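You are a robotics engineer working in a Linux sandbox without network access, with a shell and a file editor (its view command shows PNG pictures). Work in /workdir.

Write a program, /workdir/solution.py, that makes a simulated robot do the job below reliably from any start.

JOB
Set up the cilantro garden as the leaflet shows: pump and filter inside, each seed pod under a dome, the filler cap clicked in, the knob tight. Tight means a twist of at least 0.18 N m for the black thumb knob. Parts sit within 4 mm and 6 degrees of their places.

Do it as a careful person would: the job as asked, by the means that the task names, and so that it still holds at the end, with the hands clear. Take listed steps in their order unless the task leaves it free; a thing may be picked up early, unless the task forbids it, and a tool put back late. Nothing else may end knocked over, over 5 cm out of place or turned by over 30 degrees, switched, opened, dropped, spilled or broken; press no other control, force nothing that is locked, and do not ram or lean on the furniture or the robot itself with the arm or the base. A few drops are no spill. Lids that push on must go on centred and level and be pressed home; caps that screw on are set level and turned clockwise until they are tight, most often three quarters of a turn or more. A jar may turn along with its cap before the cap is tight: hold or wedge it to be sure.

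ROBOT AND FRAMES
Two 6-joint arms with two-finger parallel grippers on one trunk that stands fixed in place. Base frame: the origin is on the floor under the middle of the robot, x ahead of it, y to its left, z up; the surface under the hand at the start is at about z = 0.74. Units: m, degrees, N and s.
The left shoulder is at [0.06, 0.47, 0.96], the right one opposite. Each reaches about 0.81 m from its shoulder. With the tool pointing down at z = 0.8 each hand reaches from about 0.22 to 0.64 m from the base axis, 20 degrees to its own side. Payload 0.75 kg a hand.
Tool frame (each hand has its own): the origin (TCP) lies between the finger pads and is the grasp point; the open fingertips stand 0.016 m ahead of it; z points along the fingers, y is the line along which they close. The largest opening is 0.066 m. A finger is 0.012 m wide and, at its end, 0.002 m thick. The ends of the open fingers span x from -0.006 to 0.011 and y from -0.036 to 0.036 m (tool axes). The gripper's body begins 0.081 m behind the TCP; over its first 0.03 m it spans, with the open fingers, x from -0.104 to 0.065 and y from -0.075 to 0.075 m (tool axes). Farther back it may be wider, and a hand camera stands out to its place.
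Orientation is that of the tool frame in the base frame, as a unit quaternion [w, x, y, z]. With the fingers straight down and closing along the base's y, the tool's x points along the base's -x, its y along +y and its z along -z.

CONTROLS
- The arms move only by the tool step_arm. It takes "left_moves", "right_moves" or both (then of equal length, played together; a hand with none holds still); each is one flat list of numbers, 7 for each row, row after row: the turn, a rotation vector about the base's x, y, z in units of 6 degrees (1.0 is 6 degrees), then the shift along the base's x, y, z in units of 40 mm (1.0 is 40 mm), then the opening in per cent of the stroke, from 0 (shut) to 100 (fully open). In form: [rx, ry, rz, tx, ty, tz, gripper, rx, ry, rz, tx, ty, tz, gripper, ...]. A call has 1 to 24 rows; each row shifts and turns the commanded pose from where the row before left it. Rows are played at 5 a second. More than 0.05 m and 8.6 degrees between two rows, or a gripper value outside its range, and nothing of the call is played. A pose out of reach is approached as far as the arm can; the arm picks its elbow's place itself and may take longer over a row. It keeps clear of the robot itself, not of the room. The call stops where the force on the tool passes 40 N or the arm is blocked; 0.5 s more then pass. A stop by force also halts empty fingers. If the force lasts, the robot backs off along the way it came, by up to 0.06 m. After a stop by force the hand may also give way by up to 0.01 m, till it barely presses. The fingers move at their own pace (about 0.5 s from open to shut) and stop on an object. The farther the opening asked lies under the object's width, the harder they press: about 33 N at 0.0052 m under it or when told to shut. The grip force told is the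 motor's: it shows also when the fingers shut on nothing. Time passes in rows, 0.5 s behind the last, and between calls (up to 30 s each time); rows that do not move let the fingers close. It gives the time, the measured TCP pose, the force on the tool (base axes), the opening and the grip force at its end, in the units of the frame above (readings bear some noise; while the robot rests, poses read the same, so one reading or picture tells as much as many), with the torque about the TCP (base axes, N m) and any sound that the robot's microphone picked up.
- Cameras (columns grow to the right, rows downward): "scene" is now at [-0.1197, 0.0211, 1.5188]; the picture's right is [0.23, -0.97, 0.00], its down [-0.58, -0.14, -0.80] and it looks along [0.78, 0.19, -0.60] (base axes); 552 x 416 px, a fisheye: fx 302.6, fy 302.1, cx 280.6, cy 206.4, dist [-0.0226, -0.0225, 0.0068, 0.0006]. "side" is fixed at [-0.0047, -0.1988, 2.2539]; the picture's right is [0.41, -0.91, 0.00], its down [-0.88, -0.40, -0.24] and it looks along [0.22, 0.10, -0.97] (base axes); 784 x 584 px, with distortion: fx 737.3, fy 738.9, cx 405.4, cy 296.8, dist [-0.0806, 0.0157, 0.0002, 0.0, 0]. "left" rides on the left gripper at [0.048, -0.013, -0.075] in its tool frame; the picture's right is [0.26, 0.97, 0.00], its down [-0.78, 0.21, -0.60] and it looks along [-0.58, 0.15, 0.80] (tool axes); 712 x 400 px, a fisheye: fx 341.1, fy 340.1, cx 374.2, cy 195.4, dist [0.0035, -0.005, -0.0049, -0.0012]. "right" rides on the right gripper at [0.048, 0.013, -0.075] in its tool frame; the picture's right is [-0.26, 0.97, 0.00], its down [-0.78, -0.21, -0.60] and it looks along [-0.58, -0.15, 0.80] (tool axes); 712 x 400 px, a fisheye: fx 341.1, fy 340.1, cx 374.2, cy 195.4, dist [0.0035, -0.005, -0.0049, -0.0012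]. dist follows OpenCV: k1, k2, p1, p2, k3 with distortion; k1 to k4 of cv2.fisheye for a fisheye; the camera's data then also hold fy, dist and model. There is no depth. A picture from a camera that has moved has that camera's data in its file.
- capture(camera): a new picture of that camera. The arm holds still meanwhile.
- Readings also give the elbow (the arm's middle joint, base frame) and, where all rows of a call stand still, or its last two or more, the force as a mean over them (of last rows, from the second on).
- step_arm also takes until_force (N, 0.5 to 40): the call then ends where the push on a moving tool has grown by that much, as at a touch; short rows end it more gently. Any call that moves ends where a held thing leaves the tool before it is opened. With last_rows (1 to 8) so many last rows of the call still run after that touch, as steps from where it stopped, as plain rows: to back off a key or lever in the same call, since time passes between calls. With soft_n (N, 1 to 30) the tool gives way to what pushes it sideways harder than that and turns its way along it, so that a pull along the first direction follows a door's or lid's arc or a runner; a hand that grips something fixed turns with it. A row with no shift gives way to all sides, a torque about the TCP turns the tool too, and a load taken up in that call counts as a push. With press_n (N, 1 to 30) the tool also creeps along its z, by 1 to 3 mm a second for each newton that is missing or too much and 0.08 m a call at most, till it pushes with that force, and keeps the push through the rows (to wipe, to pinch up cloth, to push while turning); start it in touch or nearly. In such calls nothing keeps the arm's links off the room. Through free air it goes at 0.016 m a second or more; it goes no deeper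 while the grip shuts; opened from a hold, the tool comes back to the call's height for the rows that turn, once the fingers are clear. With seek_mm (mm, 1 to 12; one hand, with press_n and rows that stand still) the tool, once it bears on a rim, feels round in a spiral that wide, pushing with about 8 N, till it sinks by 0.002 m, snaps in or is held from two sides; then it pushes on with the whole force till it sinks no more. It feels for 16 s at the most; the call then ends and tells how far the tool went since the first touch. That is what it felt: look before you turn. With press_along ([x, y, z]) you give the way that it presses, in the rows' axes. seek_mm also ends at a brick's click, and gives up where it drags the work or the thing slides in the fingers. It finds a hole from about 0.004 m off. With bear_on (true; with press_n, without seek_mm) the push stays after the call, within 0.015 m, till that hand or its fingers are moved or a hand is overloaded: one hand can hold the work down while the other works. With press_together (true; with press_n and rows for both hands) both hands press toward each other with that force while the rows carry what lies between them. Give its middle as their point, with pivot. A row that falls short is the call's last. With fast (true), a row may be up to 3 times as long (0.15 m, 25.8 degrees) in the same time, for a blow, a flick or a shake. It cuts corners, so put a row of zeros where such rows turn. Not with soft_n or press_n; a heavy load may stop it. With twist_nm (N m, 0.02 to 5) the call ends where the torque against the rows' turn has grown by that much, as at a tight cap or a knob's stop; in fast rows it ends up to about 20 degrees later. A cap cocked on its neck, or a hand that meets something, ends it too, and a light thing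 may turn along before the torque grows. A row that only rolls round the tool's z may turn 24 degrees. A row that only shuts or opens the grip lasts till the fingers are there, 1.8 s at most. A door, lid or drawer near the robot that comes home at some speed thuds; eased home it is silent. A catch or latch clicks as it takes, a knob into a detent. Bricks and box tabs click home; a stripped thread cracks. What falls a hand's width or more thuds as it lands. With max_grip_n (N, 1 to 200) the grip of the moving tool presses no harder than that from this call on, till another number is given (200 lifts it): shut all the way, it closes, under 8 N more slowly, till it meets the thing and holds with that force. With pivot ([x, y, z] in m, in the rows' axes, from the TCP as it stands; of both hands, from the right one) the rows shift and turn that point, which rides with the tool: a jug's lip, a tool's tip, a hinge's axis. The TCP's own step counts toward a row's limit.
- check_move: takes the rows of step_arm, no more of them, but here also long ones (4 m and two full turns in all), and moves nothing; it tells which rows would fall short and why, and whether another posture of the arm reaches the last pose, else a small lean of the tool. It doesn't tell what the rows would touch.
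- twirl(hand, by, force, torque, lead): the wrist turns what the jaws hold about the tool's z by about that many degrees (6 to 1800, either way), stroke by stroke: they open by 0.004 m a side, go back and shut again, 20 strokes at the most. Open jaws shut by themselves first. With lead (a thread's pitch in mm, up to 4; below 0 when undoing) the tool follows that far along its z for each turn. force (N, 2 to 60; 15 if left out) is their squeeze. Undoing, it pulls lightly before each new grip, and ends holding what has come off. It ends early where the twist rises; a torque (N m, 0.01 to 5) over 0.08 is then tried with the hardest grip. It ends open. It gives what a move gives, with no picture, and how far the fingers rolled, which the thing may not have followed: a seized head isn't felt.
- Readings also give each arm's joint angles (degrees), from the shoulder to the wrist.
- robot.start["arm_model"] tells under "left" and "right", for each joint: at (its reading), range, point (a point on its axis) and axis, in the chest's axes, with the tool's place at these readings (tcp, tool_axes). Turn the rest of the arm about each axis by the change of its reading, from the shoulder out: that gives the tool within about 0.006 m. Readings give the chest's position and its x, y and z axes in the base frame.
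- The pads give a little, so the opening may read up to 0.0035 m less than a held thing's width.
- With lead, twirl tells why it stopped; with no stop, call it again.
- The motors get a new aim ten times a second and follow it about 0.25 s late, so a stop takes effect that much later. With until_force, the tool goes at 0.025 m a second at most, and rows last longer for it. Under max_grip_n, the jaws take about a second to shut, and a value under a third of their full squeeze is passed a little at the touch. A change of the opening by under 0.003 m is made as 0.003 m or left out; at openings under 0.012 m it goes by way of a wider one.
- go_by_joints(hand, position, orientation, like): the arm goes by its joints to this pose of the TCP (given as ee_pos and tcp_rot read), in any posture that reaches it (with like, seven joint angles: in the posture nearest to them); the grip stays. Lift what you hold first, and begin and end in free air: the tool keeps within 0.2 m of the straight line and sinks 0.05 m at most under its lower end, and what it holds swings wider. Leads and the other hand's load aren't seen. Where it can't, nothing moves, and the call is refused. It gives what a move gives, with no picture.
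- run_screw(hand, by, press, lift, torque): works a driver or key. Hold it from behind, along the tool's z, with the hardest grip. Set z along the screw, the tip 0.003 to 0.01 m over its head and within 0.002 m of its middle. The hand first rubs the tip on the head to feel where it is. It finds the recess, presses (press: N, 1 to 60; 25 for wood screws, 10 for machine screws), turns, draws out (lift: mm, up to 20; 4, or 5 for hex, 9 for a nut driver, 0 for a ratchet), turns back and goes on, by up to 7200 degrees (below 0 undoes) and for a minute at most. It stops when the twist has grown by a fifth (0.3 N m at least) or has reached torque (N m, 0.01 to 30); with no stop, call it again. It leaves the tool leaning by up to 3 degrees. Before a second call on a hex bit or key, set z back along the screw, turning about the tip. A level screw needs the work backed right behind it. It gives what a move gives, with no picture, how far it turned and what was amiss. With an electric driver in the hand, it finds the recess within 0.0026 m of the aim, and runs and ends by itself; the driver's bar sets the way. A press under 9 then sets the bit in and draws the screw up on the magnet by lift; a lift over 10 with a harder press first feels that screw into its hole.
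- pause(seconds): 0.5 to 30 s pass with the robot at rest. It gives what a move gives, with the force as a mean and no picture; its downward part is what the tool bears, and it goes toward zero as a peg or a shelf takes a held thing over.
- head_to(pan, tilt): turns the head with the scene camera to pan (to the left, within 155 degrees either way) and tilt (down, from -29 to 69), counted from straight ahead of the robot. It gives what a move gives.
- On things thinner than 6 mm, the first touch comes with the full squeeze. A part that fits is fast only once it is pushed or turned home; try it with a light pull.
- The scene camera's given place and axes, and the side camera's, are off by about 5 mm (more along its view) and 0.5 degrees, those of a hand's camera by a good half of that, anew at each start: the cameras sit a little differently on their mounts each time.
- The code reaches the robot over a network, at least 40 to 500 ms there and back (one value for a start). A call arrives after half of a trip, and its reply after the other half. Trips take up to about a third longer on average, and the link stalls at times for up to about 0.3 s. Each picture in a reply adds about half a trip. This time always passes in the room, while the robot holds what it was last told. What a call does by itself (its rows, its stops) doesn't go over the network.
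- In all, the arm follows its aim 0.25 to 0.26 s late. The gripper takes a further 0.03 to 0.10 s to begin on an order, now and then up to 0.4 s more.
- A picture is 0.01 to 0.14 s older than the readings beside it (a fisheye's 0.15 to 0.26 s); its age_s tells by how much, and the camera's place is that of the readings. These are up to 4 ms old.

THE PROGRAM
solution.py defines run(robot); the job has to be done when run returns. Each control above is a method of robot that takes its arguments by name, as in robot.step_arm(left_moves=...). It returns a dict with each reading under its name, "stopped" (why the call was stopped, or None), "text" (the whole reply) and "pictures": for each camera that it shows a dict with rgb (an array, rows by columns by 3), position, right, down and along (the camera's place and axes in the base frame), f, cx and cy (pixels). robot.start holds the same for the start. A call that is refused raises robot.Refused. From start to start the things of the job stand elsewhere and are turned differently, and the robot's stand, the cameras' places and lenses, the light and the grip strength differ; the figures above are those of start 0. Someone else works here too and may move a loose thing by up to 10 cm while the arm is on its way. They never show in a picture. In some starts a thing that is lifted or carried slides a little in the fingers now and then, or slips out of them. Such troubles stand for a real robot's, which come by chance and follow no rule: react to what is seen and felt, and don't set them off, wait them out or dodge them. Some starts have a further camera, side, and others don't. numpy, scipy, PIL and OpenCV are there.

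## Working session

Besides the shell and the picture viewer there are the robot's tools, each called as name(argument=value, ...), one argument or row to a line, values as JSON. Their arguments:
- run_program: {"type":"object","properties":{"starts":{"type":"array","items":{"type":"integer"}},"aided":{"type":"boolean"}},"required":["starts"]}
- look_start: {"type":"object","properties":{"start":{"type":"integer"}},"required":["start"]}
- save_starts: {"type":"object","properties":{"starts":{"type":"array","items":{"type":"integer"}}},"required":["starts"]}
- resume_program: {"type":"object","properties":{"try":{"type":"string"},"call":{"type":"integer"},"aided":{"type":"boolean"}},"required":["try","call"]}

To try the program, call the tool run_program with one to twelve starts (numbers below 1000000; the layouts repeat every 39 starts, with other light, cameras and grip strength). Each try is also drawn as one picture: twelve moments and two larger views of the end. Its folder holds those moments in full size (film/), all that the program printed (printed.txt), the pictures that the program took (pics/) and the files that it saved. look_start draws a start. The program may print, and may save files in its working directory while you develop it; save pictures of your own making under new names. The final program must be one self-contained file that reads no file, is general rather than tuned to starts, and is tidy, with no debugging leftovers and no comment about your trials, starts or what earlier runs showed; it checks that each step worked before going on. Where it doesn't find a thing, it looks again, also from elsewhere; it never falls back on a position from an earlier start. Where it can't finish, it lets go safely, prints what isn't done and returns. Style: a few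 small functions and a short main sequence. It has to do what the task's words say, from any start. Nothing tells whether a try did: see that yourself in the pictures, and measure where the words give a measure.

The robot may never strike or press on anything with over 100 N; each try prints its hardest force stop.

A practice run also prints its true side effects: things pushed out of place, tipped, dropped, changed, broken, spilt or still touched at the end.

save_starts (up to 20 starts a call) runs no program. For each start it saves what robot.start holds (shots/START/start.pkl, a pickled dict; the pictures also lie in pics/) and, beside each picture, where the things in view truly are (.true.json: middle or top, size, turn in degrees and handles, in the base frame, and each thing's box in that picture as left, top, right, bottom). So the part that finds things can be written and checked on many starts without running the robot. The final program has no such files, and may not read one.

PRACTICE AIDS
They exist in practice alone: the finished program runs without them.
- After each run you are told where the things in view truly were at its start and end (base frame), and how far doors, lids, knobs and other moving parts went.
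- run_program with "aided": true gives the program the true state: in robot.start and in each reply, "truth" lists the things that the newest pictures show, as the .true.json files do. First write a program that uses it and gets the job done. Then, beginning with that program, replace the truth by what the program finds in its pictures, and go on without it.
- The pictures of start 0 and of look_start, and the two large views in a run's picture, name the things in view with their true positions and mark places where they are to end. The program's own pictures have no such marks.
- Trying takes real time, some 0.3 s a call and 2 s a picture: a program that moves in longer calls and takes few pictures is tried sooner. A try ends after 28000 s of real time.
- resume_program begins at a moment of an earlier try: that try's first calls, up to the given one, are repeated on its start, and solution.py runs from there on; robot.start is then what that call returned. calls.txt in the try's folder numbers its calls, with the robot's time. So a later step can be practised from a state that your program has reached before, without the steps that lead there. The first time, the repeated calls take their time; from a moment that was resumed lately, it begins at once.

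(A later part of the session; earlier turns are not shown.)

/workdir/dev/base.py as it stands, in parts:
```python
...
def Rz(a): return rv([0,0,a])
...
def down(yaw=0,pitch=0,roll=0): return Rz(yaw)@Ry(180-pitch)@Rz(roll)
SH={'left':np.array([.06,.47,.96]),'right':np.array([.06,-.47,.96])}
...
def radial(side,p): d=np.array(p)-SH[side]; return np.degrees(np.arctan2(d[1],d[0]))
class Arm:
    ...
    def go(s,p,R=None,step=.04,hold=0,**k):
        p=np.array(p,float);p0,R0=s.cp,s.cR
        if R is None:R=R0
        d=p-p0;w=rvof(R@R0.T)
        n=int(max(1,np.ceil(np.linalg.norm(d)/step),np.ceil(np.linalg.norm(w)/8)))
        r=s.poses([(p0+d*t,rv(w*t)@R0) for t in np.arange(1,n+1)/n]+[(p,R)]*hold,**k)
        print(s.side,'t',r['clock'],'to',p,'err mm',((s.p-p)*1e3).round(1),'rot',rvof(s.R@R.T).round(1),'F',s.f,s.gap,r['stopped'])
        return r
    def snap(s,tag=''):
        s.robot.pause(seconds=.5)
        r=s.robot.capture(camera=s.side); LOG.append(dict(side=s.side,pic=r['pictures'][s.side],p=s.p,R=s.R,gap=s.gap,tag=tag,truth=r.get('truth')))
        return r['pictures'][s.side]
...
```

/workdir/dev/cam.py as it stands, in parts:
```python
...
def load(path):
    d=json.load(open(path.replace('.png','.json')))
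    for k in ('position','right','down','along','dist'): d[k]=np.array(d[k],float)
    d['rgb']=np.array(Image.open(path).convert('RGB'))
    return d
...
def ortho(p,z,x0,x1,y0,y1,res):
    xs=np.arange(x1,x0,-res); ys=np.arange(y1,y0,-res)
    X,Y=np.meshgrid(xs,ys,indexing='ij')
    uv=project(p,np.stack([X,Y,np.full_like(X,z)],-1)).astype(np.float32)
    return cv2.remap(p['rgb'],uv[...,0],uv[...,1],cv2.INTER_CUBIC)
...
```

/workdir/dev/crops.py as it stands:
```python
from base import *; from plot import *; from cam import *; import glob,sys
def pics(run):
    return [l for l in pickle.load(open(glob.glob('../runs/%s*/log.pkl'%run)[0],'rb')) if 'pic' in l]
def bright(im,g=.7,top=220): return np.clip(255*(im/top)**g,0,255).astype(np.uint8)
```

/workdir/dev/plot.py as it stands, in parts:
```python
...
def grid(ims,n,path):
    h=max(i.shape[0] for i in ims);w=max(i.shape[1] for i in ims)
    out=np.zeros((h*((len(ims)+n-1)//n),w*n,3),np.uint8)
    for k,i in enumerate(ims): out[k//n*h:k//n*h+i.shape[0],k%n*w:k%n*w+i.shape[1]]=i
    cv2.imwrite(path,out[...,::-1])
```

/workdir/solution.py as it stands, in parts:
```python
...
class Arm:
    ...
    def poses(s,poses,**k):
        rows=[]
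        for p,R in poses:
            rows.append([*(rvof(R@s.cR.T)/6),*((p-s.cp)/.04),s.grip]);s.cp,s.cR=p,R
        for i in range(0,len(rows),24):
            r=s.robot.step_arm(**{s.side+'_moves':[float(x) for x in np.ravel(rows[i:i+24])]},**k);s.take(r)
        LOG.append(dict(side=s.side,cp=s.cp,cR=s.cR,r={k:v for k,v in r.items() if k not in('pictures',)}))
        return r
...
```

View /workdir/tmp/m.png

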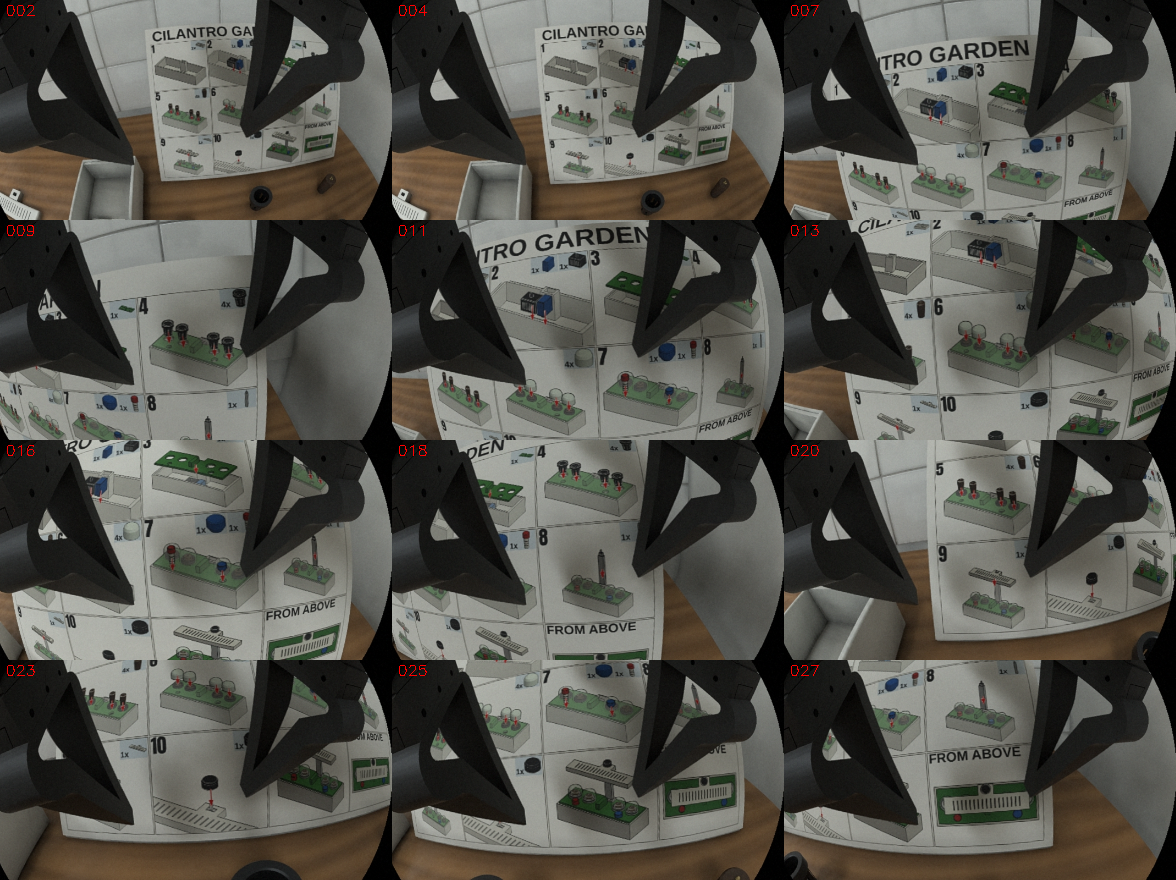

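```bash
cd /workdir/dev; . ~/.env; cat t1.py t2.py t3.py; cat > /tmp/a.py <<'E'
import sys; sys.path.insert(0,'/workdir/dev')
from dims import *
L=pics('006')
ims=[]
for i in [9,10,11,32,33,34,35,36,37]:
    im=bright(L[i]['pic']['rgb'][::-1,::-1]);im=cv2.resize(im,None,fx=.75,fy=.75,interpolation=cv2.INTER_AREA);cv2.putText(im,str(i),(5,15),0,.5,(255,0,0));ims.append(im)
grid(ims,3,'/workdir/tmp/m.png')
E
python /tmp/a.py
```

```text
from dims import *
M=mounts(9);V=[handview(l,M) for l in pics('007')]
def make(L=304,W=120,H=80,wall=6,ledge=6,lz=74,sx=36,sy=24,scy=47,hx=27,hy=15,hcy=46,sz=80,cx0=-37,cx1=37,cy=-8,cw=42,cz=16,px0=-34,px1=11,fx0=14,fx1=34,iw=36):
    return Shape(box(0,0,0,H,L,W),box(0,0,lz,H,L-2*wall,W-2*wall,False),box(0,0,4,lz,L-2*wall-2*ledge,W-2*wall,False),box(0,scy,4,sz,sx,sy),box(0,hcy,6,sz,hx,hy,False),
      box((cx0+cx1)/2,cy,4,cz,cx1-cx0,cw),box((px0+px1)/2,cy,4,cz,px1-px0,iw,False),box((fx0+fx1)/2,cy,4,cz,fx1-fx0,iw,False),step=3)
if __name__=='__main__':
    sh=Shape(box(0,0,0,80,304,120),box(0,0,4,80,292,108,False),step=4);items=[]
    for v in V[:33]:
        T0=truth(v.l,'garden tank')[0];piv=pose(v.tool[:3,3]-v.tool[:3,2]*.2)
        x,sc=search(v,T0,*visible(v,sh,T0),pose(T0[:3,3]),[.018,.018,.012,0,0,4],3.5);T=pose(T0[:3,3])@twist(x)@inv(pose(T0[:3,3]))@T0
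        T,s2,_=fit(v,sh,T,[.01]*3+[3]*3,reaches=(10,8,6,5,4,3,2,2));items.append([v,T]);print(round(sc,2),round(s2,2),untwist(inv(T0)@T).round(4),T0[:2,3])
    pickle.dump([T for v,T in items],open('../tmp/t1.pkl','wb'))
    ims=[]
    for i,z in((2,.08),(2,.016),(27,.08),(27,.016)):
        v,T=items[i];X,Y=np.meshgrid(np.arange(-60,60,.2),np.arange(65,-55,-.2));im=bright(v.at(v.rgb,v.project(apply(T,np.stack([X/1e3,Y/1e3,0*X+z],-1)))),1.2,230)
        for x in range(-60,60,10):
            for y in range(-50,61,10):cv2.circle(im,((x+60)*5,(65-y)*5),1+(x==0 or y==0),(255,0,255),-1)
        ims.append(im)
    ims+=[cv2.resize(draw(items[i][0],[(sh,items[i][1])],1)*(.6+.4*items[i][0].free[...,None]),(600,337)).astype(np.uint8) for i in(8,19)]
    grid(ims,3,'../tmp/m.png')
from t1 import *
d0=dict(L=304,W=120,H=70,wall=5,ledge=6,lz=64,sx=37,sy=23,scy=45,hx=27,hy=15,hcy=46,sz=80,cx0=-39,cx1=39,cy=-10,cw=43,cz=16,px0=-36,px1=11,fx0=14,fx1=36,iw=37)
sh=Shape(box(0,0,0,70,304,120),box(0,0,4,70,293,109,False),step=4);items=[]
for v in V[:33]:
    T0=truth(v.l,'garden tank')[0]
    x,sc=search(v,T0,*visible(v,sh,T0),pose(T0[:3,3]),[.018,.018,.012,0,0,4],3.5);T=pose(T0[:3,3])@twist(x)@inv(pose(T0[:3,3]))@T0
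    T,s2,_=fit(v,sh,T,[.01]*3+[3]*3,reaches=(10,8,6,5,4,3,2,2));items.append([v,T])
d=dimfit(lambda L,W,H,wall:Shape(box(0,0,0,H,L,W),box(0,0,4,H,L-2*wall,W-2*wall,False),step=4),dict(L=304,W=120,H=70,wall=5.5),items,[.01]*3+[3]*3,fixed=('L',))
pickle.dump([T for v,T in items],open('../tmp/t1.pkl','wb'))
ims=[]
for z in(.08,.016):
  for i in(2,27,14):
    v,T=items[i];X,Y=np.meshgrid(np.arange(-60,60,.2),np.arange(65,-55,-.2));im=bright(v.at(v.rgb,v.project(apply(T,np.stack([X/1e3,Y/1e3,0*X+z],-1)))),1.2,230)
    for x in range(-60,60,10):
        for y in range(-50,61,10):cv2.circle(im,((x+60)*5,(65-y)*5),1+(x==0 or y==0),(255,0,255),-1)
    ims.append(im[:250] if z>.05 else im[200:])
cv2.imwrite('../tmp/m.png',np.vstack([np.hstack(ims[:3]),np.hstack(ims[3:])])[...,::-1])
from t1 import *
d0=dict(L=304,W=120.5,H=68,wall=5.6,ledge=6,lz=62,sx=38,sy=23,scy=43,hx=27,hy=15,hcy=44.5,sz=80,cx0=-41,cx1=37,cy=-12,cw=43,cz=19,px0=-38,px1=9,fx0=12,fx1=34,iw=37)
Ts=pickle.load(open('../tmp/t1.pkl','rb'));items=[[v,T] for v,T in zip(V,Ts)]
sh=make(**d0)
for it in items:
    v,T=it;it[1]=max([fit(v,sh,T,[.01]*3+[3]*3,sp,reaches=(6,5,4,3,2,2)) for sp in (None,[.008,.008,.008,0,0,0])],key=lambda r:r[1])[0]
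d=dimfit(make,d0,items,[.01]*3+[3]*3,fixed=('L',),reaches=(4,3,3,2,2,1.5,1.5))
pickle.dump([T for v,T in items],open('../tmp/t3.pkl','wb'))
sh=make(**d)
grid([draw(items[i][0],[(sh,items[i][1])],2,(900,560)) for i in(2,27,22,13)],2,'../tmp/m.png')
```

View /workdir/tmp/m.png

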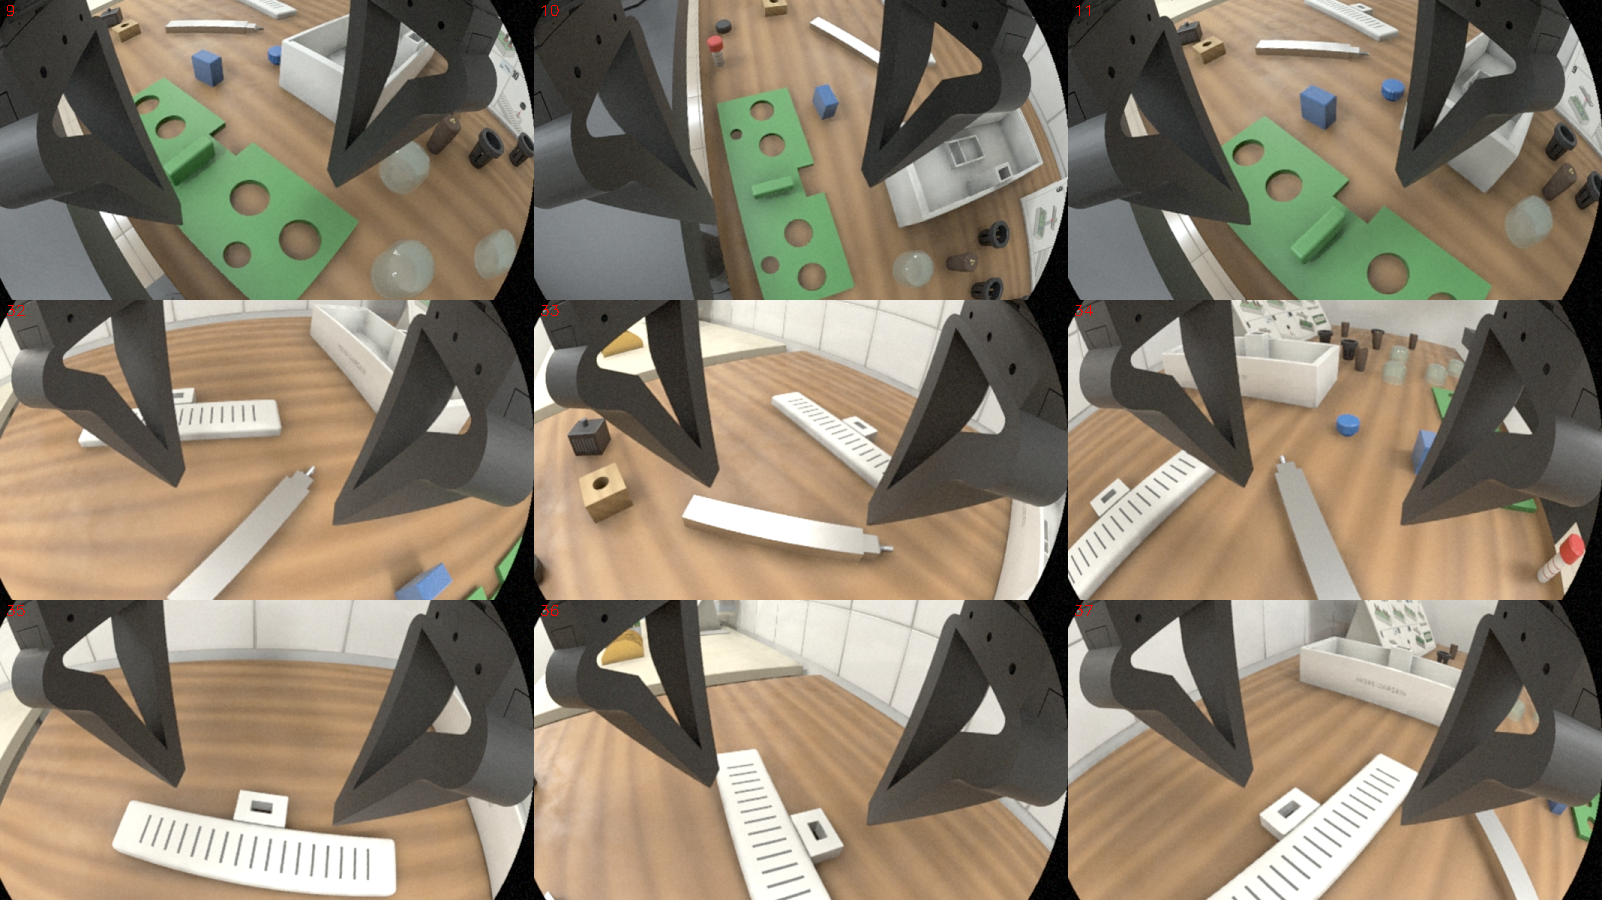

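```bash
cd /workdir/dev; . ~/.env; cat > /tmp/a.py <<'E'
import sys; sys.path.insert(0,'/workdir/dev')
import json,glob,numpy as np,cv2
from cam import *; from plot import *
ims=[]
for s in range(12):
    T={}
    for f in glob.glob(f'/workdir/shots/{s}/pics/*.true.json')+glob.glob(f'/workdir/shots/{s}/*.true.json'):
        d=json.load(open(f)); d=d if isinstance(d,list) else d.get('things',d)
        for t in d: T[(t['name'],tuple(t['centre']))]=t
    T=list(T.values())
    tk=[t for t in T if t['name']=='garden tank'][0]
    ds=sorted([round(min(np.hypot(t['centre'][0]-.06,t['centre'][1]-y) for y in(.47,-.47)),2) for t in T if t['name'] not in('garden tank','green deck')])
    print(s,len(T),tk['centre'],tk['yaw'],ds[-4:],ds[0])
    p=pickle.load(open(f'/workdir/shots/{s}/start.pkl','rb'))['pictures']
    c=p['side'] if 'side' in p else p['scene']
    c={k:(np.array(v) if isinstance(v,list) else v) for k,v in c.items()}
    im=np.clip(255*(ortho(c,.755,.1,.85,-.65,.7,.0026)/220)**.8,0,255).astype(np.uint8).copy()
    for y in(.47,-.47): cv2.circle(im,(int((.7-y)/.0026),int((.85-.06)/.0026)),int(.58/.0026),(255,255,0),1)
    cv2.putText(im,str(s),(5,15),0,.6,(255,0,0),2);ims.append(im)
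grid(ims,3,'/workdir/tmp/m.png')
E
python /tmp/a.py; cat /workdir/runs/007_start9/solution.py | sed -n 59,200p
```

```text
0 16 [0.57, 0.008, 0.78] 179.0 [np.float64(0.54), np.float64(0.55), np.float64(0.58), np.float64(0.61)] 0.29
1 16 [0.572, 0.009, 0.78] 8.0 [np.float64(0.5), np.float64(0.57), np.float64(0.61), np.float64(0.69)] 0.21
2 16 [0.59, 0.084, 0.78] 97.0 [np.float64(0.55), np.float64(0.58), np.float64(0.64), np.float64(0.64)] 0.26
3 16 [0.621, -0.083, 0.78] -171.0 [np.float64(0.55), np.float64(0.55), np.float64(0.56), np.float64(0.56)] 0.24
4 16 [0.468, 0.085, 0.78] -95.0 [np.float64(0.57), np.float64(0.61), np.float64(0.66), np.float64(0.7)] 0.28
5 16 [0.584, 0.098, 0.78] -142.0 [np.float64(0.55), np.float64(0.59), np.float64(0.59), np.float64(0.66)] 0.26
6 16 [0.613, 0.088, 0.78] 87.0 [np.float64(0.54), np.float64(0.6), np.float64(0.66), np.float64(0.66)] 0.26
7 16 [0.451, -0.106, 0.78] -93.0 [np.float64(0.53), np.float64(0.56), np.float64(0.56), np.float64(0.64)] 0.18
8 16 [0.45, 0.036, 0.78] -92.0 [np.float64(0.56), np.float64(0.66), np.float64(0.66), np.float64(0.69)] 0.27
9 16 [0.427, 0.03, 0.78] -90.0 [np.float64(0.51), np.float64(0.6), np.float64(0.64), np.float64(0.67)] 0.17
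10 16 [0.535, 0.086, 0.78] -8.0 [np.float64(0.58), np.float64(0.61), np.float64(0.62), np.float64(0.69)] 0.22
11 16 [0.497, 0.039, 0.78] 3.0 [np.float64(0.48), np.float64(0.49), np.float64(0.51), np.float64(0.51)] 0.2
import time
def main(robot):
    a=Arm(robot,'left');b=Arm(robot,'right')
    rng=np.random.default_rng(1)
    print(a.r['text'])
    for arm,other,sg in ((a,b,1),(b,a,-1)):
        t0=time.time()
        other.go([.3,-.45*sg,1.0],down(0))
        print('time go',time.time()-t0)
        n=0
        while n<16:
            c=np.array([.40,.03,.78])+rng.uniform(-1,1,3)*[.06,.08,0]
            yaw=radial(arm.side,c)+rng.uniform(-70,70);pitch=rng.uniform(-15,35)
            R=down(yaw,pitch);d=np.array([-.3,0,1]);d/=np.linalg.norm(d)
            p=c-R@(CAM[arm.side][0]+d*rng.uniform(.17,.33))
            q=ik(arm.side,p,R)
            if q is None or p[2]<.875 or q[2]<25 or abs(q[3])>70 or q[4]>120 or q[4]<20 or p[0]<.25: continue
            n+=1
            t0=time.time();arm.go(p,R);t1=time.time();arm.snap('tank');print('time',t1-t0,time.time()-t1)
    t0=time.time();r=robot.capture(camera='scene');print('time scene',time.time()-t0)
    b.go([.3,-.45,1.0],down(0))
    t=r['truth'][0];print(t)
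    c=np.array(t['centre']);T=Rz(t['yaw'])
    e=[c+T@[s*.149,0,0] for s in(1,-1)];e=min(e,key=lambda e:-e[1]);e[2]=.88
    R=down(t['yaw']+90,0)
    a.go(e,R,hold=2);a.snap('above')
    e[2]=.805;a.go(e,R,hold=2);a.snap('at')
    a.grip=0;a.go(e,R,hold=5);print(a.r['text'])
    for dz in (.005,.01,.02,.03):
        a.go(e+[0,0,dz],R,hold=4);print(a.r['truth'][0],a.r['left_mean force'],a.r['left_torque'])
    a.go(e,R,hold=2)
    a.go(e+[.1,0.0,0],Rz(-40)@R,step=.01,hold=2);print(a.r['truth'][0]);a.snap('moved')
    a.grip=100;a.go(a.cp,hold=4);a.go(a.cp+[0,0,.1]);robot.capture(camera='scene')
```

View /workdir/tmp/m.png

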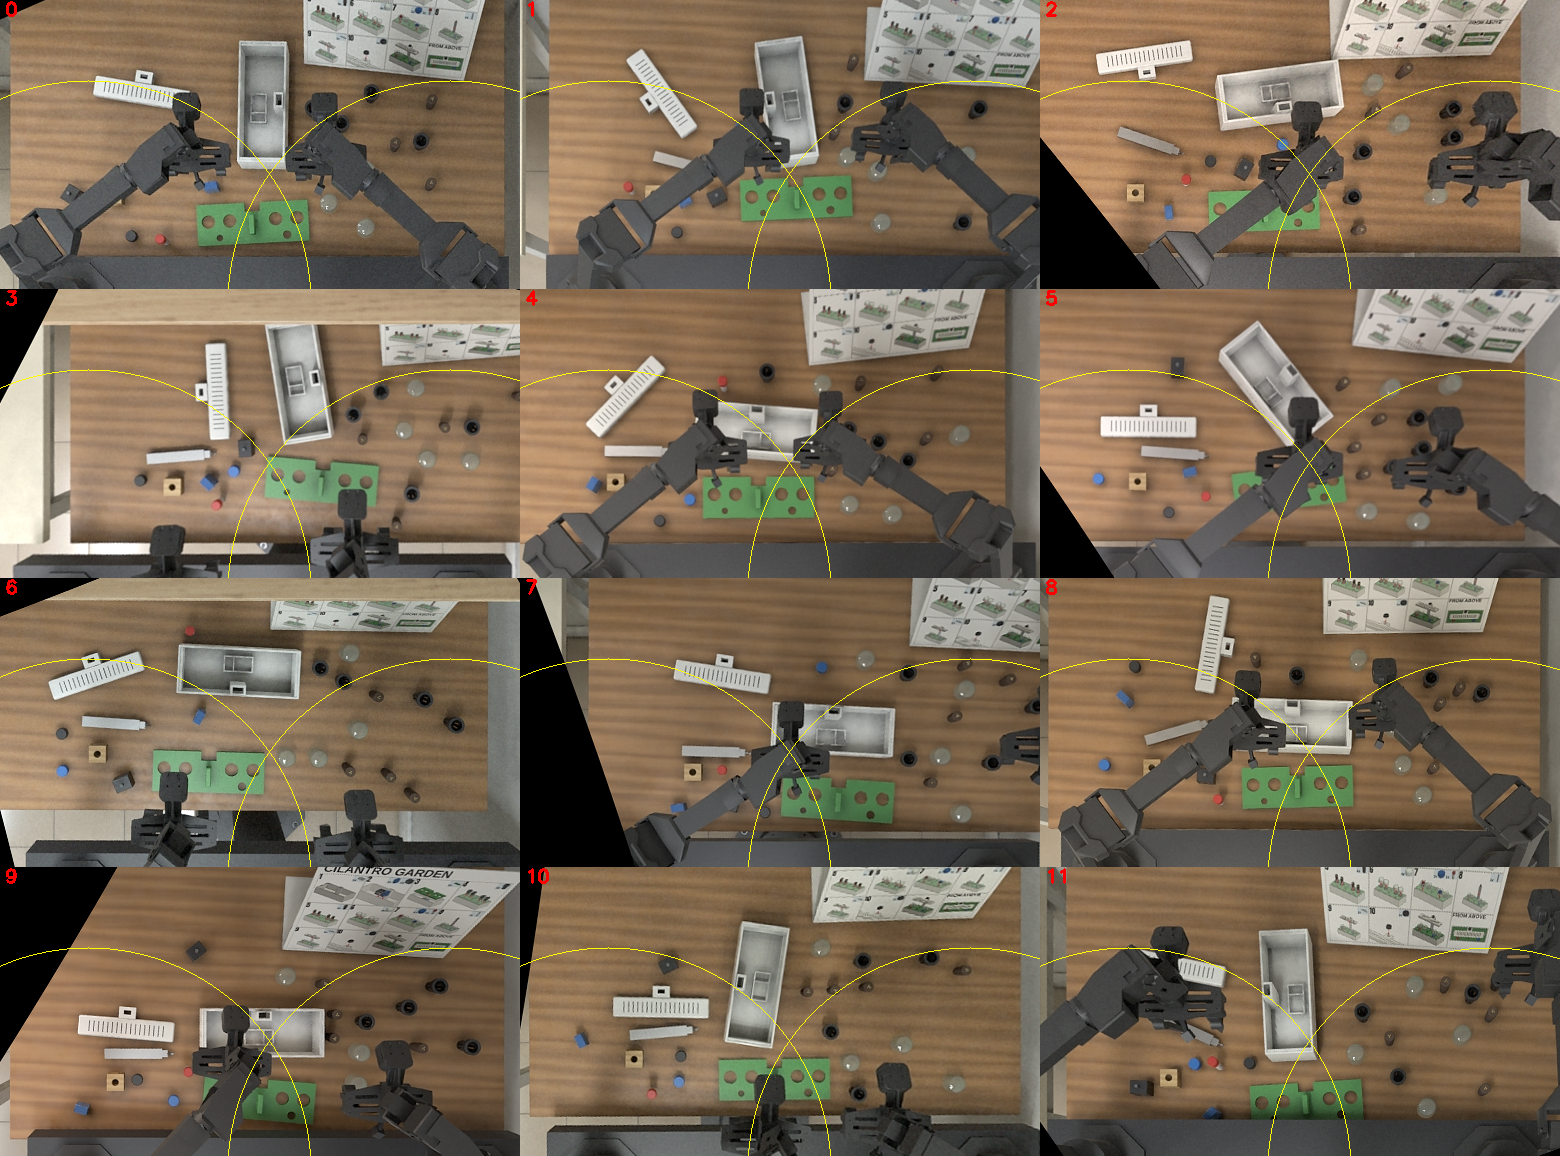

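```bash
cd /workdir; cat dev/base.py > solution.py; cat >> solution.py <<'E'
import time
def tank(r):
    return [t for t in r['truth'] if t['name']=='garden tank'][0]
def show(a):
    t=tank(a.r);print('   tank',t['centre'],t['yaw'],t.get('tilt'),t.get('foot_top_z'),'F',a.r.get(a.side+'_mean force'),a.r[a.side+'_torque'],a.gap)
def main(robot):
    print(time.time())
    a=Arm(robot,'left');b=Arm(robot,'right')
    b.go([.3,-.45,1.0],down(0))
    for k in range(2):
        t=tank(robot.capture(camera='scene'));c=np.array(t['centre']);T=Rz(t['yaw'])
        e=[c+T@[x,s*.057,0] for s in(1,-1) for x in ((0,) if abs(abs(t['yaw'])-90)<30 else (-.1,.1))];e=min(e,key=lambda e:np.linalg.norm(e-SH['left']));e[2]=.86
        yaw=(t['yaw']-radial('left',e)+90)%180-90+radial('left',e)
        R=down(yaw,0);a.go(e,R,hold=6)
    e[2]=.79
    for dz in (0,.02,.04,.06,.04,.02,0):
        a.go(e+[0,0,dz],R,hold=4,step=.01);show(a)
    a.snap('at')
    a.grip=0;a.go(e,R,hold=5);show(a)
    for dz in (.01,.02,.04,.06,.08):
        a.go(e+[0,0,dz],R,hold=4,step=.01);show(a)
    a.snap('up');robot.capture(camera='scene')
    for dz in (.06,.04,.02,0):
        a.go(e+[0,0,dz],R,hold=4,step=.01);show(a)
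    a.go(e+[.03,0.0,0.005],R,step=.01,hold=4);show(a)
    a.go(e+[.03,0.06,0.005],R,step=.01,hold=4);show(a)
    for d in(10,20,35):
        a.go(e+[.03,0.06,0.005],Rz(d)@R,step=.01,hold=4);show(a)
    a.snap('moved')
    a.grip=60;a.go(a.cp,hold=4);a.go(a.cp+[0,0,.1]);robot.capture(camera='scene')
    print(time.time())
E
```

```text
(no output)
```

run_program(
  starts=[9,11],
  aided=true,
)

```text
start 9: the program ran to its end; ended at 61 s after 37 calls; force stops 0; side effects: none; picture: runs/008_start9/film.png
truly, at the start (base frame, m): garden tank middle [0.427, 0.03, 0.78], turned -90.0 degrees; water pump middle [0.633, 0.193, 0.762], turned -51.0 degrees; blue filter middle [0.228, 0.486, 0.759], turned 164.0 degrees; green deck middle [0.249, 0.027, 0.755], turned -95.0 degrees; net basket middle [0.453, -0.238, 0.762], turned -133.0 degrees; cilantro seed pod middle [0.388, -0.378, 0.764], turned -36.0 degrees; clear dome middle [0.569, -0.04, 0.759], turned -158.0 degrees; net basket middle [0.544, -0.423, 0.762], turned -66.0 degrees; cilantro seed pod middle [0.472, -0.161, 0.764], turned -2.0 degrees; clear dome middle [0.265, -0.349, 0.759], turned 147.0 degrees; net basket middle [0.49, -0.345, 0.762], turned -137.0 degrees; cilantro seed pod middle [0.55, -0.131, 0.764], turned 22.0 degrees; clear dome middle [0.373, -0.231, 0.759], turned -66.0 degrees; net basket middle [0.39, -0.505, 0.762], turned 77.0 degrees; cilantro seed pod middle [0.412, -0.154, 0.764], turned -168.0 degrees; clear dome middle [0.291, -0.223, 0.759], turned -69.0 degrees
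truly, at the end (base frame, m): garden tank middle [0.442, 0.076, 0.78], turned -86.0 degrees; water pump middle [0.633, 0.193, 0.762], turned -51.0 degrees; blue filter middle [0.228, 0.486, 0.759], turned 164.0 degrees; green deck middle [0.249, 0.027, 0.755], turned -95.0 degrees; net basket middle [0.453, -0.238, 0.762], turned -133.0 degrees; cilantro seed pod middle [0.388, -0.378, 0.764], turned -36.0 degrees; clear dome middle [0.569, -0.04, 0.759], turned -158.0 degrees; net basket middle [0.544, -0.423, 0.762], turned -66.0 degrees; cilantro seed pod middle [0.472, -0.161, 0.764], turned -2.0 degrees; clear dome middle [0.265, -0.349, 0.759], turned 147.0 degrees; net basket middle [0.49, -0.345, 0.762], turned -137.0 degrees; cilantro seed pod middle [0.55, -0.131, 0.764], turned 22.0 degrees; clear dome middle [0.373, -0.231, 0.759], turned -66.0 degrees; net basket middle [0.39, -0.505, 0.762], turned 77.0 degrees; cilantro seed pod middle [0.412, -0.154, 0.764], turned -168.0 degrees; clear dome middle [0.291, -0.223, 0.759], turned -69.0 degrees

start 11: the program ran to its end; ended at 63 s after 37 calls; force stops 0; side effects: none; picture: runs/008_start11/film.png
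truly, at the start (base frame, m): garden tank middle [0.497, 0.039, 0.78], turned 3.0 degrees; water pump middle [0.269, 0.422, 0.762], turned -92.0 degrees; blue filter middle [0.2, 0.24, 0.759], turned 45.0 degrees; green deck middle [0.234, 0.0, 0.755], turned -86.0 degrees; net basket middle [0.458, -0.147, 0.762], turned 47.0 degrees; cilantro seed pod middle [0.264, -0.457, 0.764], turned 5.0 degrees; clear dome middle [0.533, -0.28, 0.759], turned 79.0 degrees; net basket middle [0.295, -0.237, 0.762], turned 160.0 degrees; cilantro seed pod middle [0.395, -0.215, 0.764], turned 180.0 degrees; clear dome middle [0.408, -0.402, 0.759], turned 79.0 degrees; net basket middle [0.542, -0.492, 0.762], turned -1.0 degrees; cilantro seed pod middle [0.457, -0.475, 0.764], turned 5.0 degrees; clear dome middle [0.359, -0.128, 0.759], turned -163.0 degrees; net basket middle [0.508, -0.425, 0.762], turned -87.0 degrees; cilantro seed pod middle [0.532, -0.357, 0.764], turned -125.0 degrees; clear dome middle [0.22, -0.312, 0.759], turned -93.0 degrees
truly, at the end (base frame, m): garden tank middle [0.52, 0.105, 0.78], turned 9.0 degrees; water pump middle [0.269, 0.422, 0.762], turned -92.0 degrees; blue filter middle [0.2, 0.24, 0.759], turned 45.0 degrees; green deck middle [0.234, 0.0, 0.755], turned -86.0 degrees; net basket middle [0.458, -0.147, 0.762], turned 47.0 degrees; cilantro seed pod middle [0.264, -0.457, 0.764], turned 5.0 degrees; clear dome middle [0.533, -0.28, 0.759], turned 79.0 degrees; net basket middle [0.295, -0.237, 0.762], turned 160.0 degrees; cilantro seed pod middle [0.395, -0.215, 0.764], turned 180.0 degrees; clear dome middle [0.408, -0.402, 0.759], turned 79.0 degrees; net basket middle [0.542, -0.492, 0.762], turned -1.0 degrees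; cilantro seed pod middle [0.457, -0.475, 0.764], turned 5.0 degrees; clear dome middle [0.359, -0.128, 0.759], turned -163.0 degrees; net basket middle [0.508, -0.425, 0.762], turned -87.0 degrees; cilantro seed pod middle [0.532, -0.357, 0.764], turned -125.0 degrees; clear dome middle [0.22, -0.312, 0.759], turned -93.0 degrees
```

```bash
cd /workdir; cat runs/008*/log.txt runs/009*/log.txt | cut -c1-170
```

```text
1798277738.2252848
right t 1.3 to [ 0.3  -0.45  1.  ] err mm [ 1.9 -1.6  2.3] rot [-0.1 -0.1  0.1] F [2.4 0.4 1.9] 0.066 None
left t 4.8 to [0.3942 0.0907 0.86  ] err mm [-7.1  1.2 -2.5] rot [ 0.5  0.1 -0.4] F [-2.2  2.4  0.6] 0.066 None
left t 7.1 to [0.3942 0.0907 0.86  ] err mm [-6.6  1.  -2.3] rot [ 0.3  0.1 -0.4] F [-2.9  3.2  0.7] 0.066 None
left t 10.0 to [0.3942 0.0907 0.79  ] err mm [-2.5  0.1  4.5] rot [-0.2 -0.5 -0.1] F [ 0.3 -0.9  0.6] 0.066 None
   tank [0.497, 0.039, 0.78] 3.0 0 [0.74, 0.82] F [0.14, -0.79, 1.21] [0.03, 0.04, -0.03] 0.066
left t 12.1 to [0.3942 0.0907 0.81  ] err mm [ -6.7   5.1 -11.3] rot [ 1.   0.7 -0.1] F [ 1.8 -1.9 -2. ] 0.066 None
   tank [0.497, 0.039, 0.78] 3.0 0 [0.74, 0.82] F [1.63, -2.24, -1.77] [-0.01, -0.06, 0.0] 0.066
left t 14.2 to [0.3942 0.0907 0.83  ] err mm [ -7.6   6.  -13.7] rot [ 1.5  1.  -0.1] F [-0.5  0.3 -2.2] 0.066 None
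   tank [0.497, 0.039, 0.78] 3.0 0 [0.74, 0.82] F [-0.3, 0.2, -2.22] [-0.01, -0.07, 0.03] 0.066
left t 16.3 to [0.3942 0.0907 0.85  ] err mm [ -6.7   5.7 -14.1] rot [ 1.5  1.1 -0.1] F [ 0.7 -0.8 -2. ] 0.066 None
   tank [0.497, 0.039, 0.78] 3.0 0 [0.74, 0.82] F [0.19, -0.14, -2.08] [-0.04, -0.07, -0.01] 0.066
left t 18.5 to [0.3942 0.0907 0.83  ] err mm [-2.3  0.4  3.5] rot [-0.2 -0.3 -0.1] F [-0.7  0.3  2.4] 0.066 None
   tank [0.497, 0.039, 0.78] 3.0 0 [0.74, 0.82] F [-0.05, -0.26, 1.33] [0.06, 0.02, 0.02] 0.066
left t 20.6 to [0.3942 0.0907 0.81  ] err mm [-2.3  0.7  4.5] rot [-0.2 -0.5 -0.1] F [ 0.5 -0.6  1.1] 0.066 None
   tank [0.497, 0.039, 0.78] 3.0 0 [0.74, 0.82] F [0.13, -0.45, 0.94] [0.08, 0.01, 0.03] 0.066
left t 22.7 to [0.3942 0.0907 0.79  ] err mm [-1.7  0.2  4.6] rot [-0.2 -0.3 -0. ] F [0.3 0.8 1. ] 0.066 None
   tank [0.497, 0.039, 0.78] 3.0 0 [0.74, 0.82] F [0.07, -0.28, 1.17] [0.04, 0.03, -0.05] 0.066
left t 26.5 to [0.3942 0.0907 0.79  ] err mm [-2.2  0.6  2.7] rot [-0.3 -0.5 -0.3] F [ 0.  -0.3  3.5] 0.006 None
   tank [0.497, 0.04, 0.78] 3.0 0 [0.74, 0.82] F [0.47, -0.47, 2.82] [0.03, 0.17, -0.16] 0.006
left t 28.4 to [0.3942 0.0907 0.8   ] err mm [-2.9  2.5 -7.1] rot [ 0.4 -0.3 -0.4] F [ 3.  -1.6 -5.7] 0.006 None
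   tank [0.496, 0.041, 0.78] 2.0 0 [0.74, 0.82] F [2.96, -2.65, -5.3] [-0.16, -0.26, -0.19] 0.006
left t 30.3 to [0.3942 0.0907 0.81  ] err mm [ -5.3   5.  -16.7] rot [ 1.2  0.5 -0.5] F [ 3.5 -3.7 -7.6] 0.006 None
   tank [0.493, 0.044, 0.78] 2.0 0 [0.74, 0.82] F [3.45, -3.72, -7.11] [-0.19, -0.07, -0.26] 0.006
left t 32.4 to [0.3942 0.0907 0.83  ] err mm [ -9.3   9.4 -24.4] rot [ 2.5  1.8 -0.6] F [  1.5  -1.5 -10. ] 0.006 None
   tank [0.489, 0.049, 0.787] 2.0 3 [0.739, 0.834] F [1.34, -1.62, -9.99] [0.09, 0.12, -0.23] 0.006
left t 34.5 to [0.3942 0.0907 0.85  ] err mm [ -9.9  10.1 -26.5] rot [ 2.7  2.  -0.6] F [  1.   -1.8 -11. ] 0.0058 None
   tank [0.488, 0.051, 0.797] 3.0 7 [0.738, 0.855] F [0.73, -1.02, -10.23] [0.12, 0.19, -0.08] 0.0058
left t 36.4 to [0.3942 0.0907 0.87  ] err mm [ -9.1   9.4 -26. ] rot [ 2.8  2.1 -0.4] F [  0.7   0.  -10.1] 0.0058 None
   tank [0.488, 0.052, 0.808] 4.0 11 [0.738, 0.879] F [1.23, -0.55, -10.26] [0.15, 0.17, -0.02] 0.0058
left t 40.1 to [0.3942 0.0907 0.85  ] err mm [-5.7  5.7 -9.5] rot [ 1.4  0.8 -0.1] F [ 1.1 -1.1 -6.2] 0.0058 None
   tank [0.492, 0.048, 0.806] 4.0 11 [0.738, 0.875] F [1.4, -1.98, -5.74] [0.14, -0.02, 0.05] 0.0058
left t 42.3 to [0.3942 0.0907 0.83  ] err mm [-3.6  3.  -0.4] rot [ 0.3  0.  -0.1] F [-1.2  0.4 -3.4] 0.0058 None
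   tank [0.495, 0.045, 0.8] 4.0 9 [0.738, 0.862] F [-1.15, 0.36, -3.55] [0.06, -0.19, 0.04] 0.0058
left t 44.4 to [0.3942 0.0907 0.81  ] err mm [-6.7  2.5 -0.9] rot [ 0.6  0.4 -0.3] F [-3.4  0.5 -2.7] 0.0058 None
   tank [0.493, 0.044, 0.789] 4.0 3 [0.739, 0.838] F [-2.77, 0.71, -2.84] [0.1, -0.18, 0.0] 0.0058
left t 46.5 to [0.3942 0.0907 0.79  ] err mm [-6.9  2.3  3.6] rot [ 0.6  0.4 -0.3] F [-3.8  3.5  9.6] 0.0058 None
   tank [0.492, 0.044, 0.78] 4.0 0 [0.74, 0.82] F [-4.31, 3.83, 9.05] [0.1, 0.27, -0.07] 0.0058
left t 48.8 to [0.4242 0.0907 0.795 ] err mm [-21.2  -3.8  -1.9] rot [ 0.7  1.2 -1.3] F [-11.4   6.5   2.5] 0.0058 None
   tank [0.507, 0.036, 0.78] 3.0 0 [0.74, 0.82] F [-10.98, 6.09, 2.98] [-0.15, -0.2, -0.01] 0.0058
left t 51.8 to [0.4242 0.1507 0.795 ] err mm [-15.5 -16.2  -1.7] rot [-0.5  0.2 -2.5] F [ 1.7 -9.4  0.2] 0.0079 None
   tank [0.501, 0.063, 0.78] -9.0 0 [0.74, 0.82] F [1.32, -8.97, 1.19] [0.17, 0.2, -0.27] 0.0079
left t 53.7 to [0.4242 0.1507 0.795 ] err mm [-15.7 -14.8  -2.1] rot [-0.4  0.1 -3.7] F [-0.7 -8.3  2. ] 0.0103 None
   tank [0.501, 0.064, 0.781] -9.0 1 [0.74, 0.822] F [-0.35, -7.04, 2.26] [0.19, -0.07, -0.67] 0.0103
left t 55.6 to [0.4242 0.1507 0.795 ] err mm [-15.8 -12.6  -2.1] rot [ 0.3  0.1 -4.2] F [-2.8 -4.5 -0.4] 0.0127 None
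   tank [0.506, 0.072, 0.781] -5.0 2 [0.74, 0.823] F [-2.48, -4.27, 0.03] [0.22, -0.24, -0.94] 0.0127
left t 57.5 to [0.4242 0.1507 0.795 ] err mm [-14.3  -8.4  -1.9] rot [ 0.9  0.2 -4.2] F [-1.6 -2.9  3.1] 0.013 None
   tank [0.521, 0.103, 0.781] 10.0 1 [0.74, 0.821] F [-1.63, -3.27, 3.03] [0.42, 0.07, -1.12] 0.013
left t 60.9 to [0.4242 0.1507 0.795 ] err mm [-3.2  3.2 -3.5] rot [ 0.6 -0.3 -0.1] F [ 1.7 -1.6 -1.3] 0.0402 None
left t 62.2 to [0.4242 0.1507 0.895 ] err mm [ -4.4   3.4 -15.5] rot [1.5 0.6 0.1] F [-0.8  0.7 -1.4] 0.04 None
1798277846.7985857
1798277738.7208738
right t 2.4 to [ 0.3  -0.45  1.  ] err mm [-0.1  2.3  7.5] rot [ 0.7  0.3 -0.2] F [1.9 0.3 0. ] 0.066 None
left t 6.8 to [0.37 0.03 0.86] err mm [1.1 4.5 1.2] rot [0.1 1.7 0.6] F [-3.2  4.2 -0.1] 0.066 None
left t 9.0 to [0.37 0.03 0.86] err mm [1.1 4.2 1.3] rot [0.1 1.7 0.6] F [-2.2  3.9  0.8] 0.066 None
left t 11.8 to [0.37 0.03 0.79] err mm [1.6 2.6 4.7] rot [-0.5  1.3  0.6] F [-0.4  0.7  0.6] 0.066 None
   tank [0.427, 0.03, 0.78] -90.0 0 [0.74, 0.82] F [0.06, -0.31, 1.21] [0.03, 0.02, 0.04] 0.066
left t 13.8 to [0.37 0.03 0.81] err mm [ -2.1   7.3 -13.3] rot [1.2 2.5 0.5] F [-1.4  0.8 -1.7] 0.066 None
   tank [0.427, 0.03, 0.78] -90.0 0 [0.74, 0.82] F [-0.3, 0.77, -1.55] [-0.04, 0.0, 0.03] 0.066
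left t 15.8 to [0.37 0.03 0.83] err mm [ -2.3   7.7 -15. ] rot [1.4 2.7 0.5] F [ 0.5 -0.5 -2.6] 0.066 None
   tank [0.427, 0.03, 0.78] -90.0 0 [0.74, 0.82] F [0.32, -0.32, -2.17] [-0.06, 0.01, 0.01] 0.066
left t 17.8 to [0.37 0.03 0.85] err mm [ -2.2   7.2 -14.5] rot [1.4 2.7 0.5] F [-0.9  1.1 -2.2] 0.066 None
   tank [0.427, 0.03, 0.78] -90.0 0 [0.74, 0.82] F [0.39, -0.26, -1.97] [-0.02, -0.03, 0.02] 0.066
left t 19.8 to [0.37 0.03 0.83] err mm [1.3 2.4 2.2] rot [-0.2  1.5  0.3] F [ 0.9 -0.5  0.2] 0.066 None
   tank [0.427, 0.03, 0.78] -90.0 0 [0.74, 0.82] F [0.9, -0.73, 0.68] [0.02, 0.06, 0.05] 0.066
left t 21.9 to [0.37 0.03 0.81] err mm [1.5 1.5 4.2] rot [-0.3  1.3  0.5] F [0.  0.6 0.4] 0.066 None
   tank [0.427, 0.03, 0.78] -90.0 0 [0.74, 0.82] F [0.5, -0.39, 1.2] [0.04, 0.04, 0.0] 0.066
left t 23.9 to [0.37 0.03 0.79] err mm [1.1 1.7 3.4] rot [-0.3  1.3  0.5] F [0.5 0.4 0.6] 0.066 None
   tank [0.427, 0.03, 0.78] -90.0 0 [0.74, 0.82] F [0.3, -0.19, 1.03] [0.05, 0.04, 0.03] 0.066
left t 27.3 to [0.37 0.03 0.79] err mm [-0.3  2.1  2.6] rot [-0.2  1.6  0.6] F [-1.7  2.5  3.3] 0.006 None
   tank [0.427, 0.03, 0.78] -90.0 0 [0.74, 0.82] F [-0.78, 1.45, 2.06] [-0.12, -0.02, 0.34] 0.006
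left t 29.1 to [0.37 0.03 0.8 ] err mm [-1.7  4.1 -7.1] rot [0.5 2.1 0.5] F [ 0.4 -0.5 -4.3] 0.0057 None
   tank [0.426, 0.031, 0.78] -91.0 0 [0.74, 0.82] F [-0.08, 0.73, -4.83] [-0.29, -0.05, 0.17] 0.0057
left t 30.9 to [0.37 0.03 0.81] err mm [ -3.3   6.5 -16.2] rot [1.2 2.7 0.2] F [ 2.5 -1.2 -7.5] 0.0057 None
   tank [0.424, 0.033, 0.781] -92.0 1 [0.74, 0.821] F [1.63, -1.5, -7.3] [-0.34, 0.08, -0.01] 0.0057
left t 33.0 to [0.37 0.03 0.83] err mm [ -6.9  11.2 -30.3] rot [3.  4.  0.2] F [  2.3  -2.3 -12.2] 0.006 None
   tank [0.42, 0.038, 0.783] -92.0 4 [0.739, 0.827] F [1.54, -1.71, -11.42] [-0.16, 0.37, 0.05] 0.006
left t 35.0 to [0.37 0.03 0.85] err mm [ -7.9  12.6 -41.3] rot [4.  4.8 0.2] F [  3.2  -3.9 -13.7] 0.0067 None
   tank [0.418, 0.041, 0.787] -91.0 9 [0.738, 0.836] F [3.35, -4.02, -13.48] [-0.21, 0.4, 0.04] 0.0067
left t 36.8 to [0.37 0.03 0.87] err mm [ -9.3  13.9 -51.9] rot [4.9 5.6 0.1] F [  4.3  -5.7 -16.2] 0.007 None
   tank [0.417, 0.042, 0.794] -91.0 11 [0.741, 0.847] F [4.03, -5.32, -15.71] [-0.01, 0.54, 0.02] 0.007
left t 40.0 to [0.37 0.03 0.85] err mm [ -6.8  10.4 -37. ] rot [3.6 4.5 0.2] F [  6.2  -8.4 -14.1] 0.007 None
   tank [0.419, 0.038, 0.79] -91.0 10 [0.739, 0.841] F [5.89, -8.19, -13.51] [0.01, 0.63, -0.01] 0.007
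left t 42.0 to [0.37 0.03 0.83] err mm [ -7.    8.  -23.5] rot [2.3 3.8 0.2] F [ 1.8 -3.9 -7.7] 0.0065 None
   tank [0.42, 0.036, 0.786] -90.0 7 [0.738, 0.833] F [2.43, -3.7, -8.32] [0.28, 0.46, 0.09] 0.0065
left t 44.0 to [0.37 0.03 0.81] err mm [ -6.5   5.7 -10.3] rot [1.2 3.2 0.2] F [-0.7 -0.2 -4.4] 0.006 None
   tank [0.421, 0.034, 0.783] -90.0 4 [0.739, 0.826] F [-0.79, 0.07, -5.96] [0.06, 0.33, 0.19] 0.006
left t 46.1 to [0.37 0.03 0.79] err mm [-5.8  4.2  3.1] rot [0.4 2.5 0.3] F [-4.5  5.3  6.2] 0.0057 None
   tank [0.421, 0.032, 0.78] -91.0 0 [0.74, 0.82] F [-4.45, 4.15, 5.54] [0.12, -0.02, 0.31] 0.0057
left t 48.3 to [0.4   0.03  0.795] err mm [-19.2  -4.6  -2.1] rot [ 0.6  3.  -0.5] F [-10.4   7.4   2.4] 0.0063 None
   tank [0.438, 0.025, 0.78] -89.0 0 [0.74, 0.82] F [-10.46, 6.44, 2.42] [0.01, -0.18, 0.43] 0.0063
left t 50.9 to [0.4   0.09  0.795] err mm [-23.  -20.8  -2.3] rot [-0.9  2.  -3.2] F [ -1.  -11.5   0.2] 0.0057 None
   tank [0.434, 0.061, 0.78] -96.0 0 [0.74, 0.82] F [0.14, -11.79, -0.21] [0.07, -0.11, -0.37] 0.0057
left t 52.7 to [0.4   0.09  0.795] err mm [-22.4 -20.1  -2.4] rot [-1.1  1.9 -4.3] F [-0.5 -9.8 -0.1] 0.0077 None
   tank [0.434, 0.061, 0.78] -96.0 0 [0.74, 0.82] F [-0.36, -10.91, 0.39] [0.05, 0.01, -0.56] 0.0077
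left t 54.5 to [0.4   0.09  0.795] err mm [-21.7 -19.2  -1.6] rot [-1.   1.7 -5. ] F [-1.4 -8.6  0.6] 0.0105 None
   tank [0.434, 0.061, 0.78] -96.0 0 [0.74, 0.821] F [-2.07, -7.83, 1.2] [-0.34, -0.38, -0.98] 0.0105
left t 56.3 to [0.4   0.09  0.795] err mm [-14.5 -14.   -1.8] rot [-0.7  0.6 -4.9] F [  2.6 -10.1   0. ] 0.0123 None
   tank [0.442, 0.076, 0.78] -86.0 0 [0.74, 0.82] F [2.75, -8.86, -0.27] [0.55, -0.48, -1.11] 0.0123
left t 59.4 to [0.4   0.09  0.795] err mm [-5.5 -0.8 -3.8] rot [-0.2  1.3 -0.5] F [ 1.5 -2.9 -0.6] 0.0393 None
left t 60.6 to [0.4   0.09  0.895] err mm [ -4.5   2.  -13.6] rot [ 0.5  2.2 -0.4] F [ 0.3 -0.1 -1.2] 0.0393 None
1798277842.8541057cat: 'runs/009*/log.txt': No such file or directory
```

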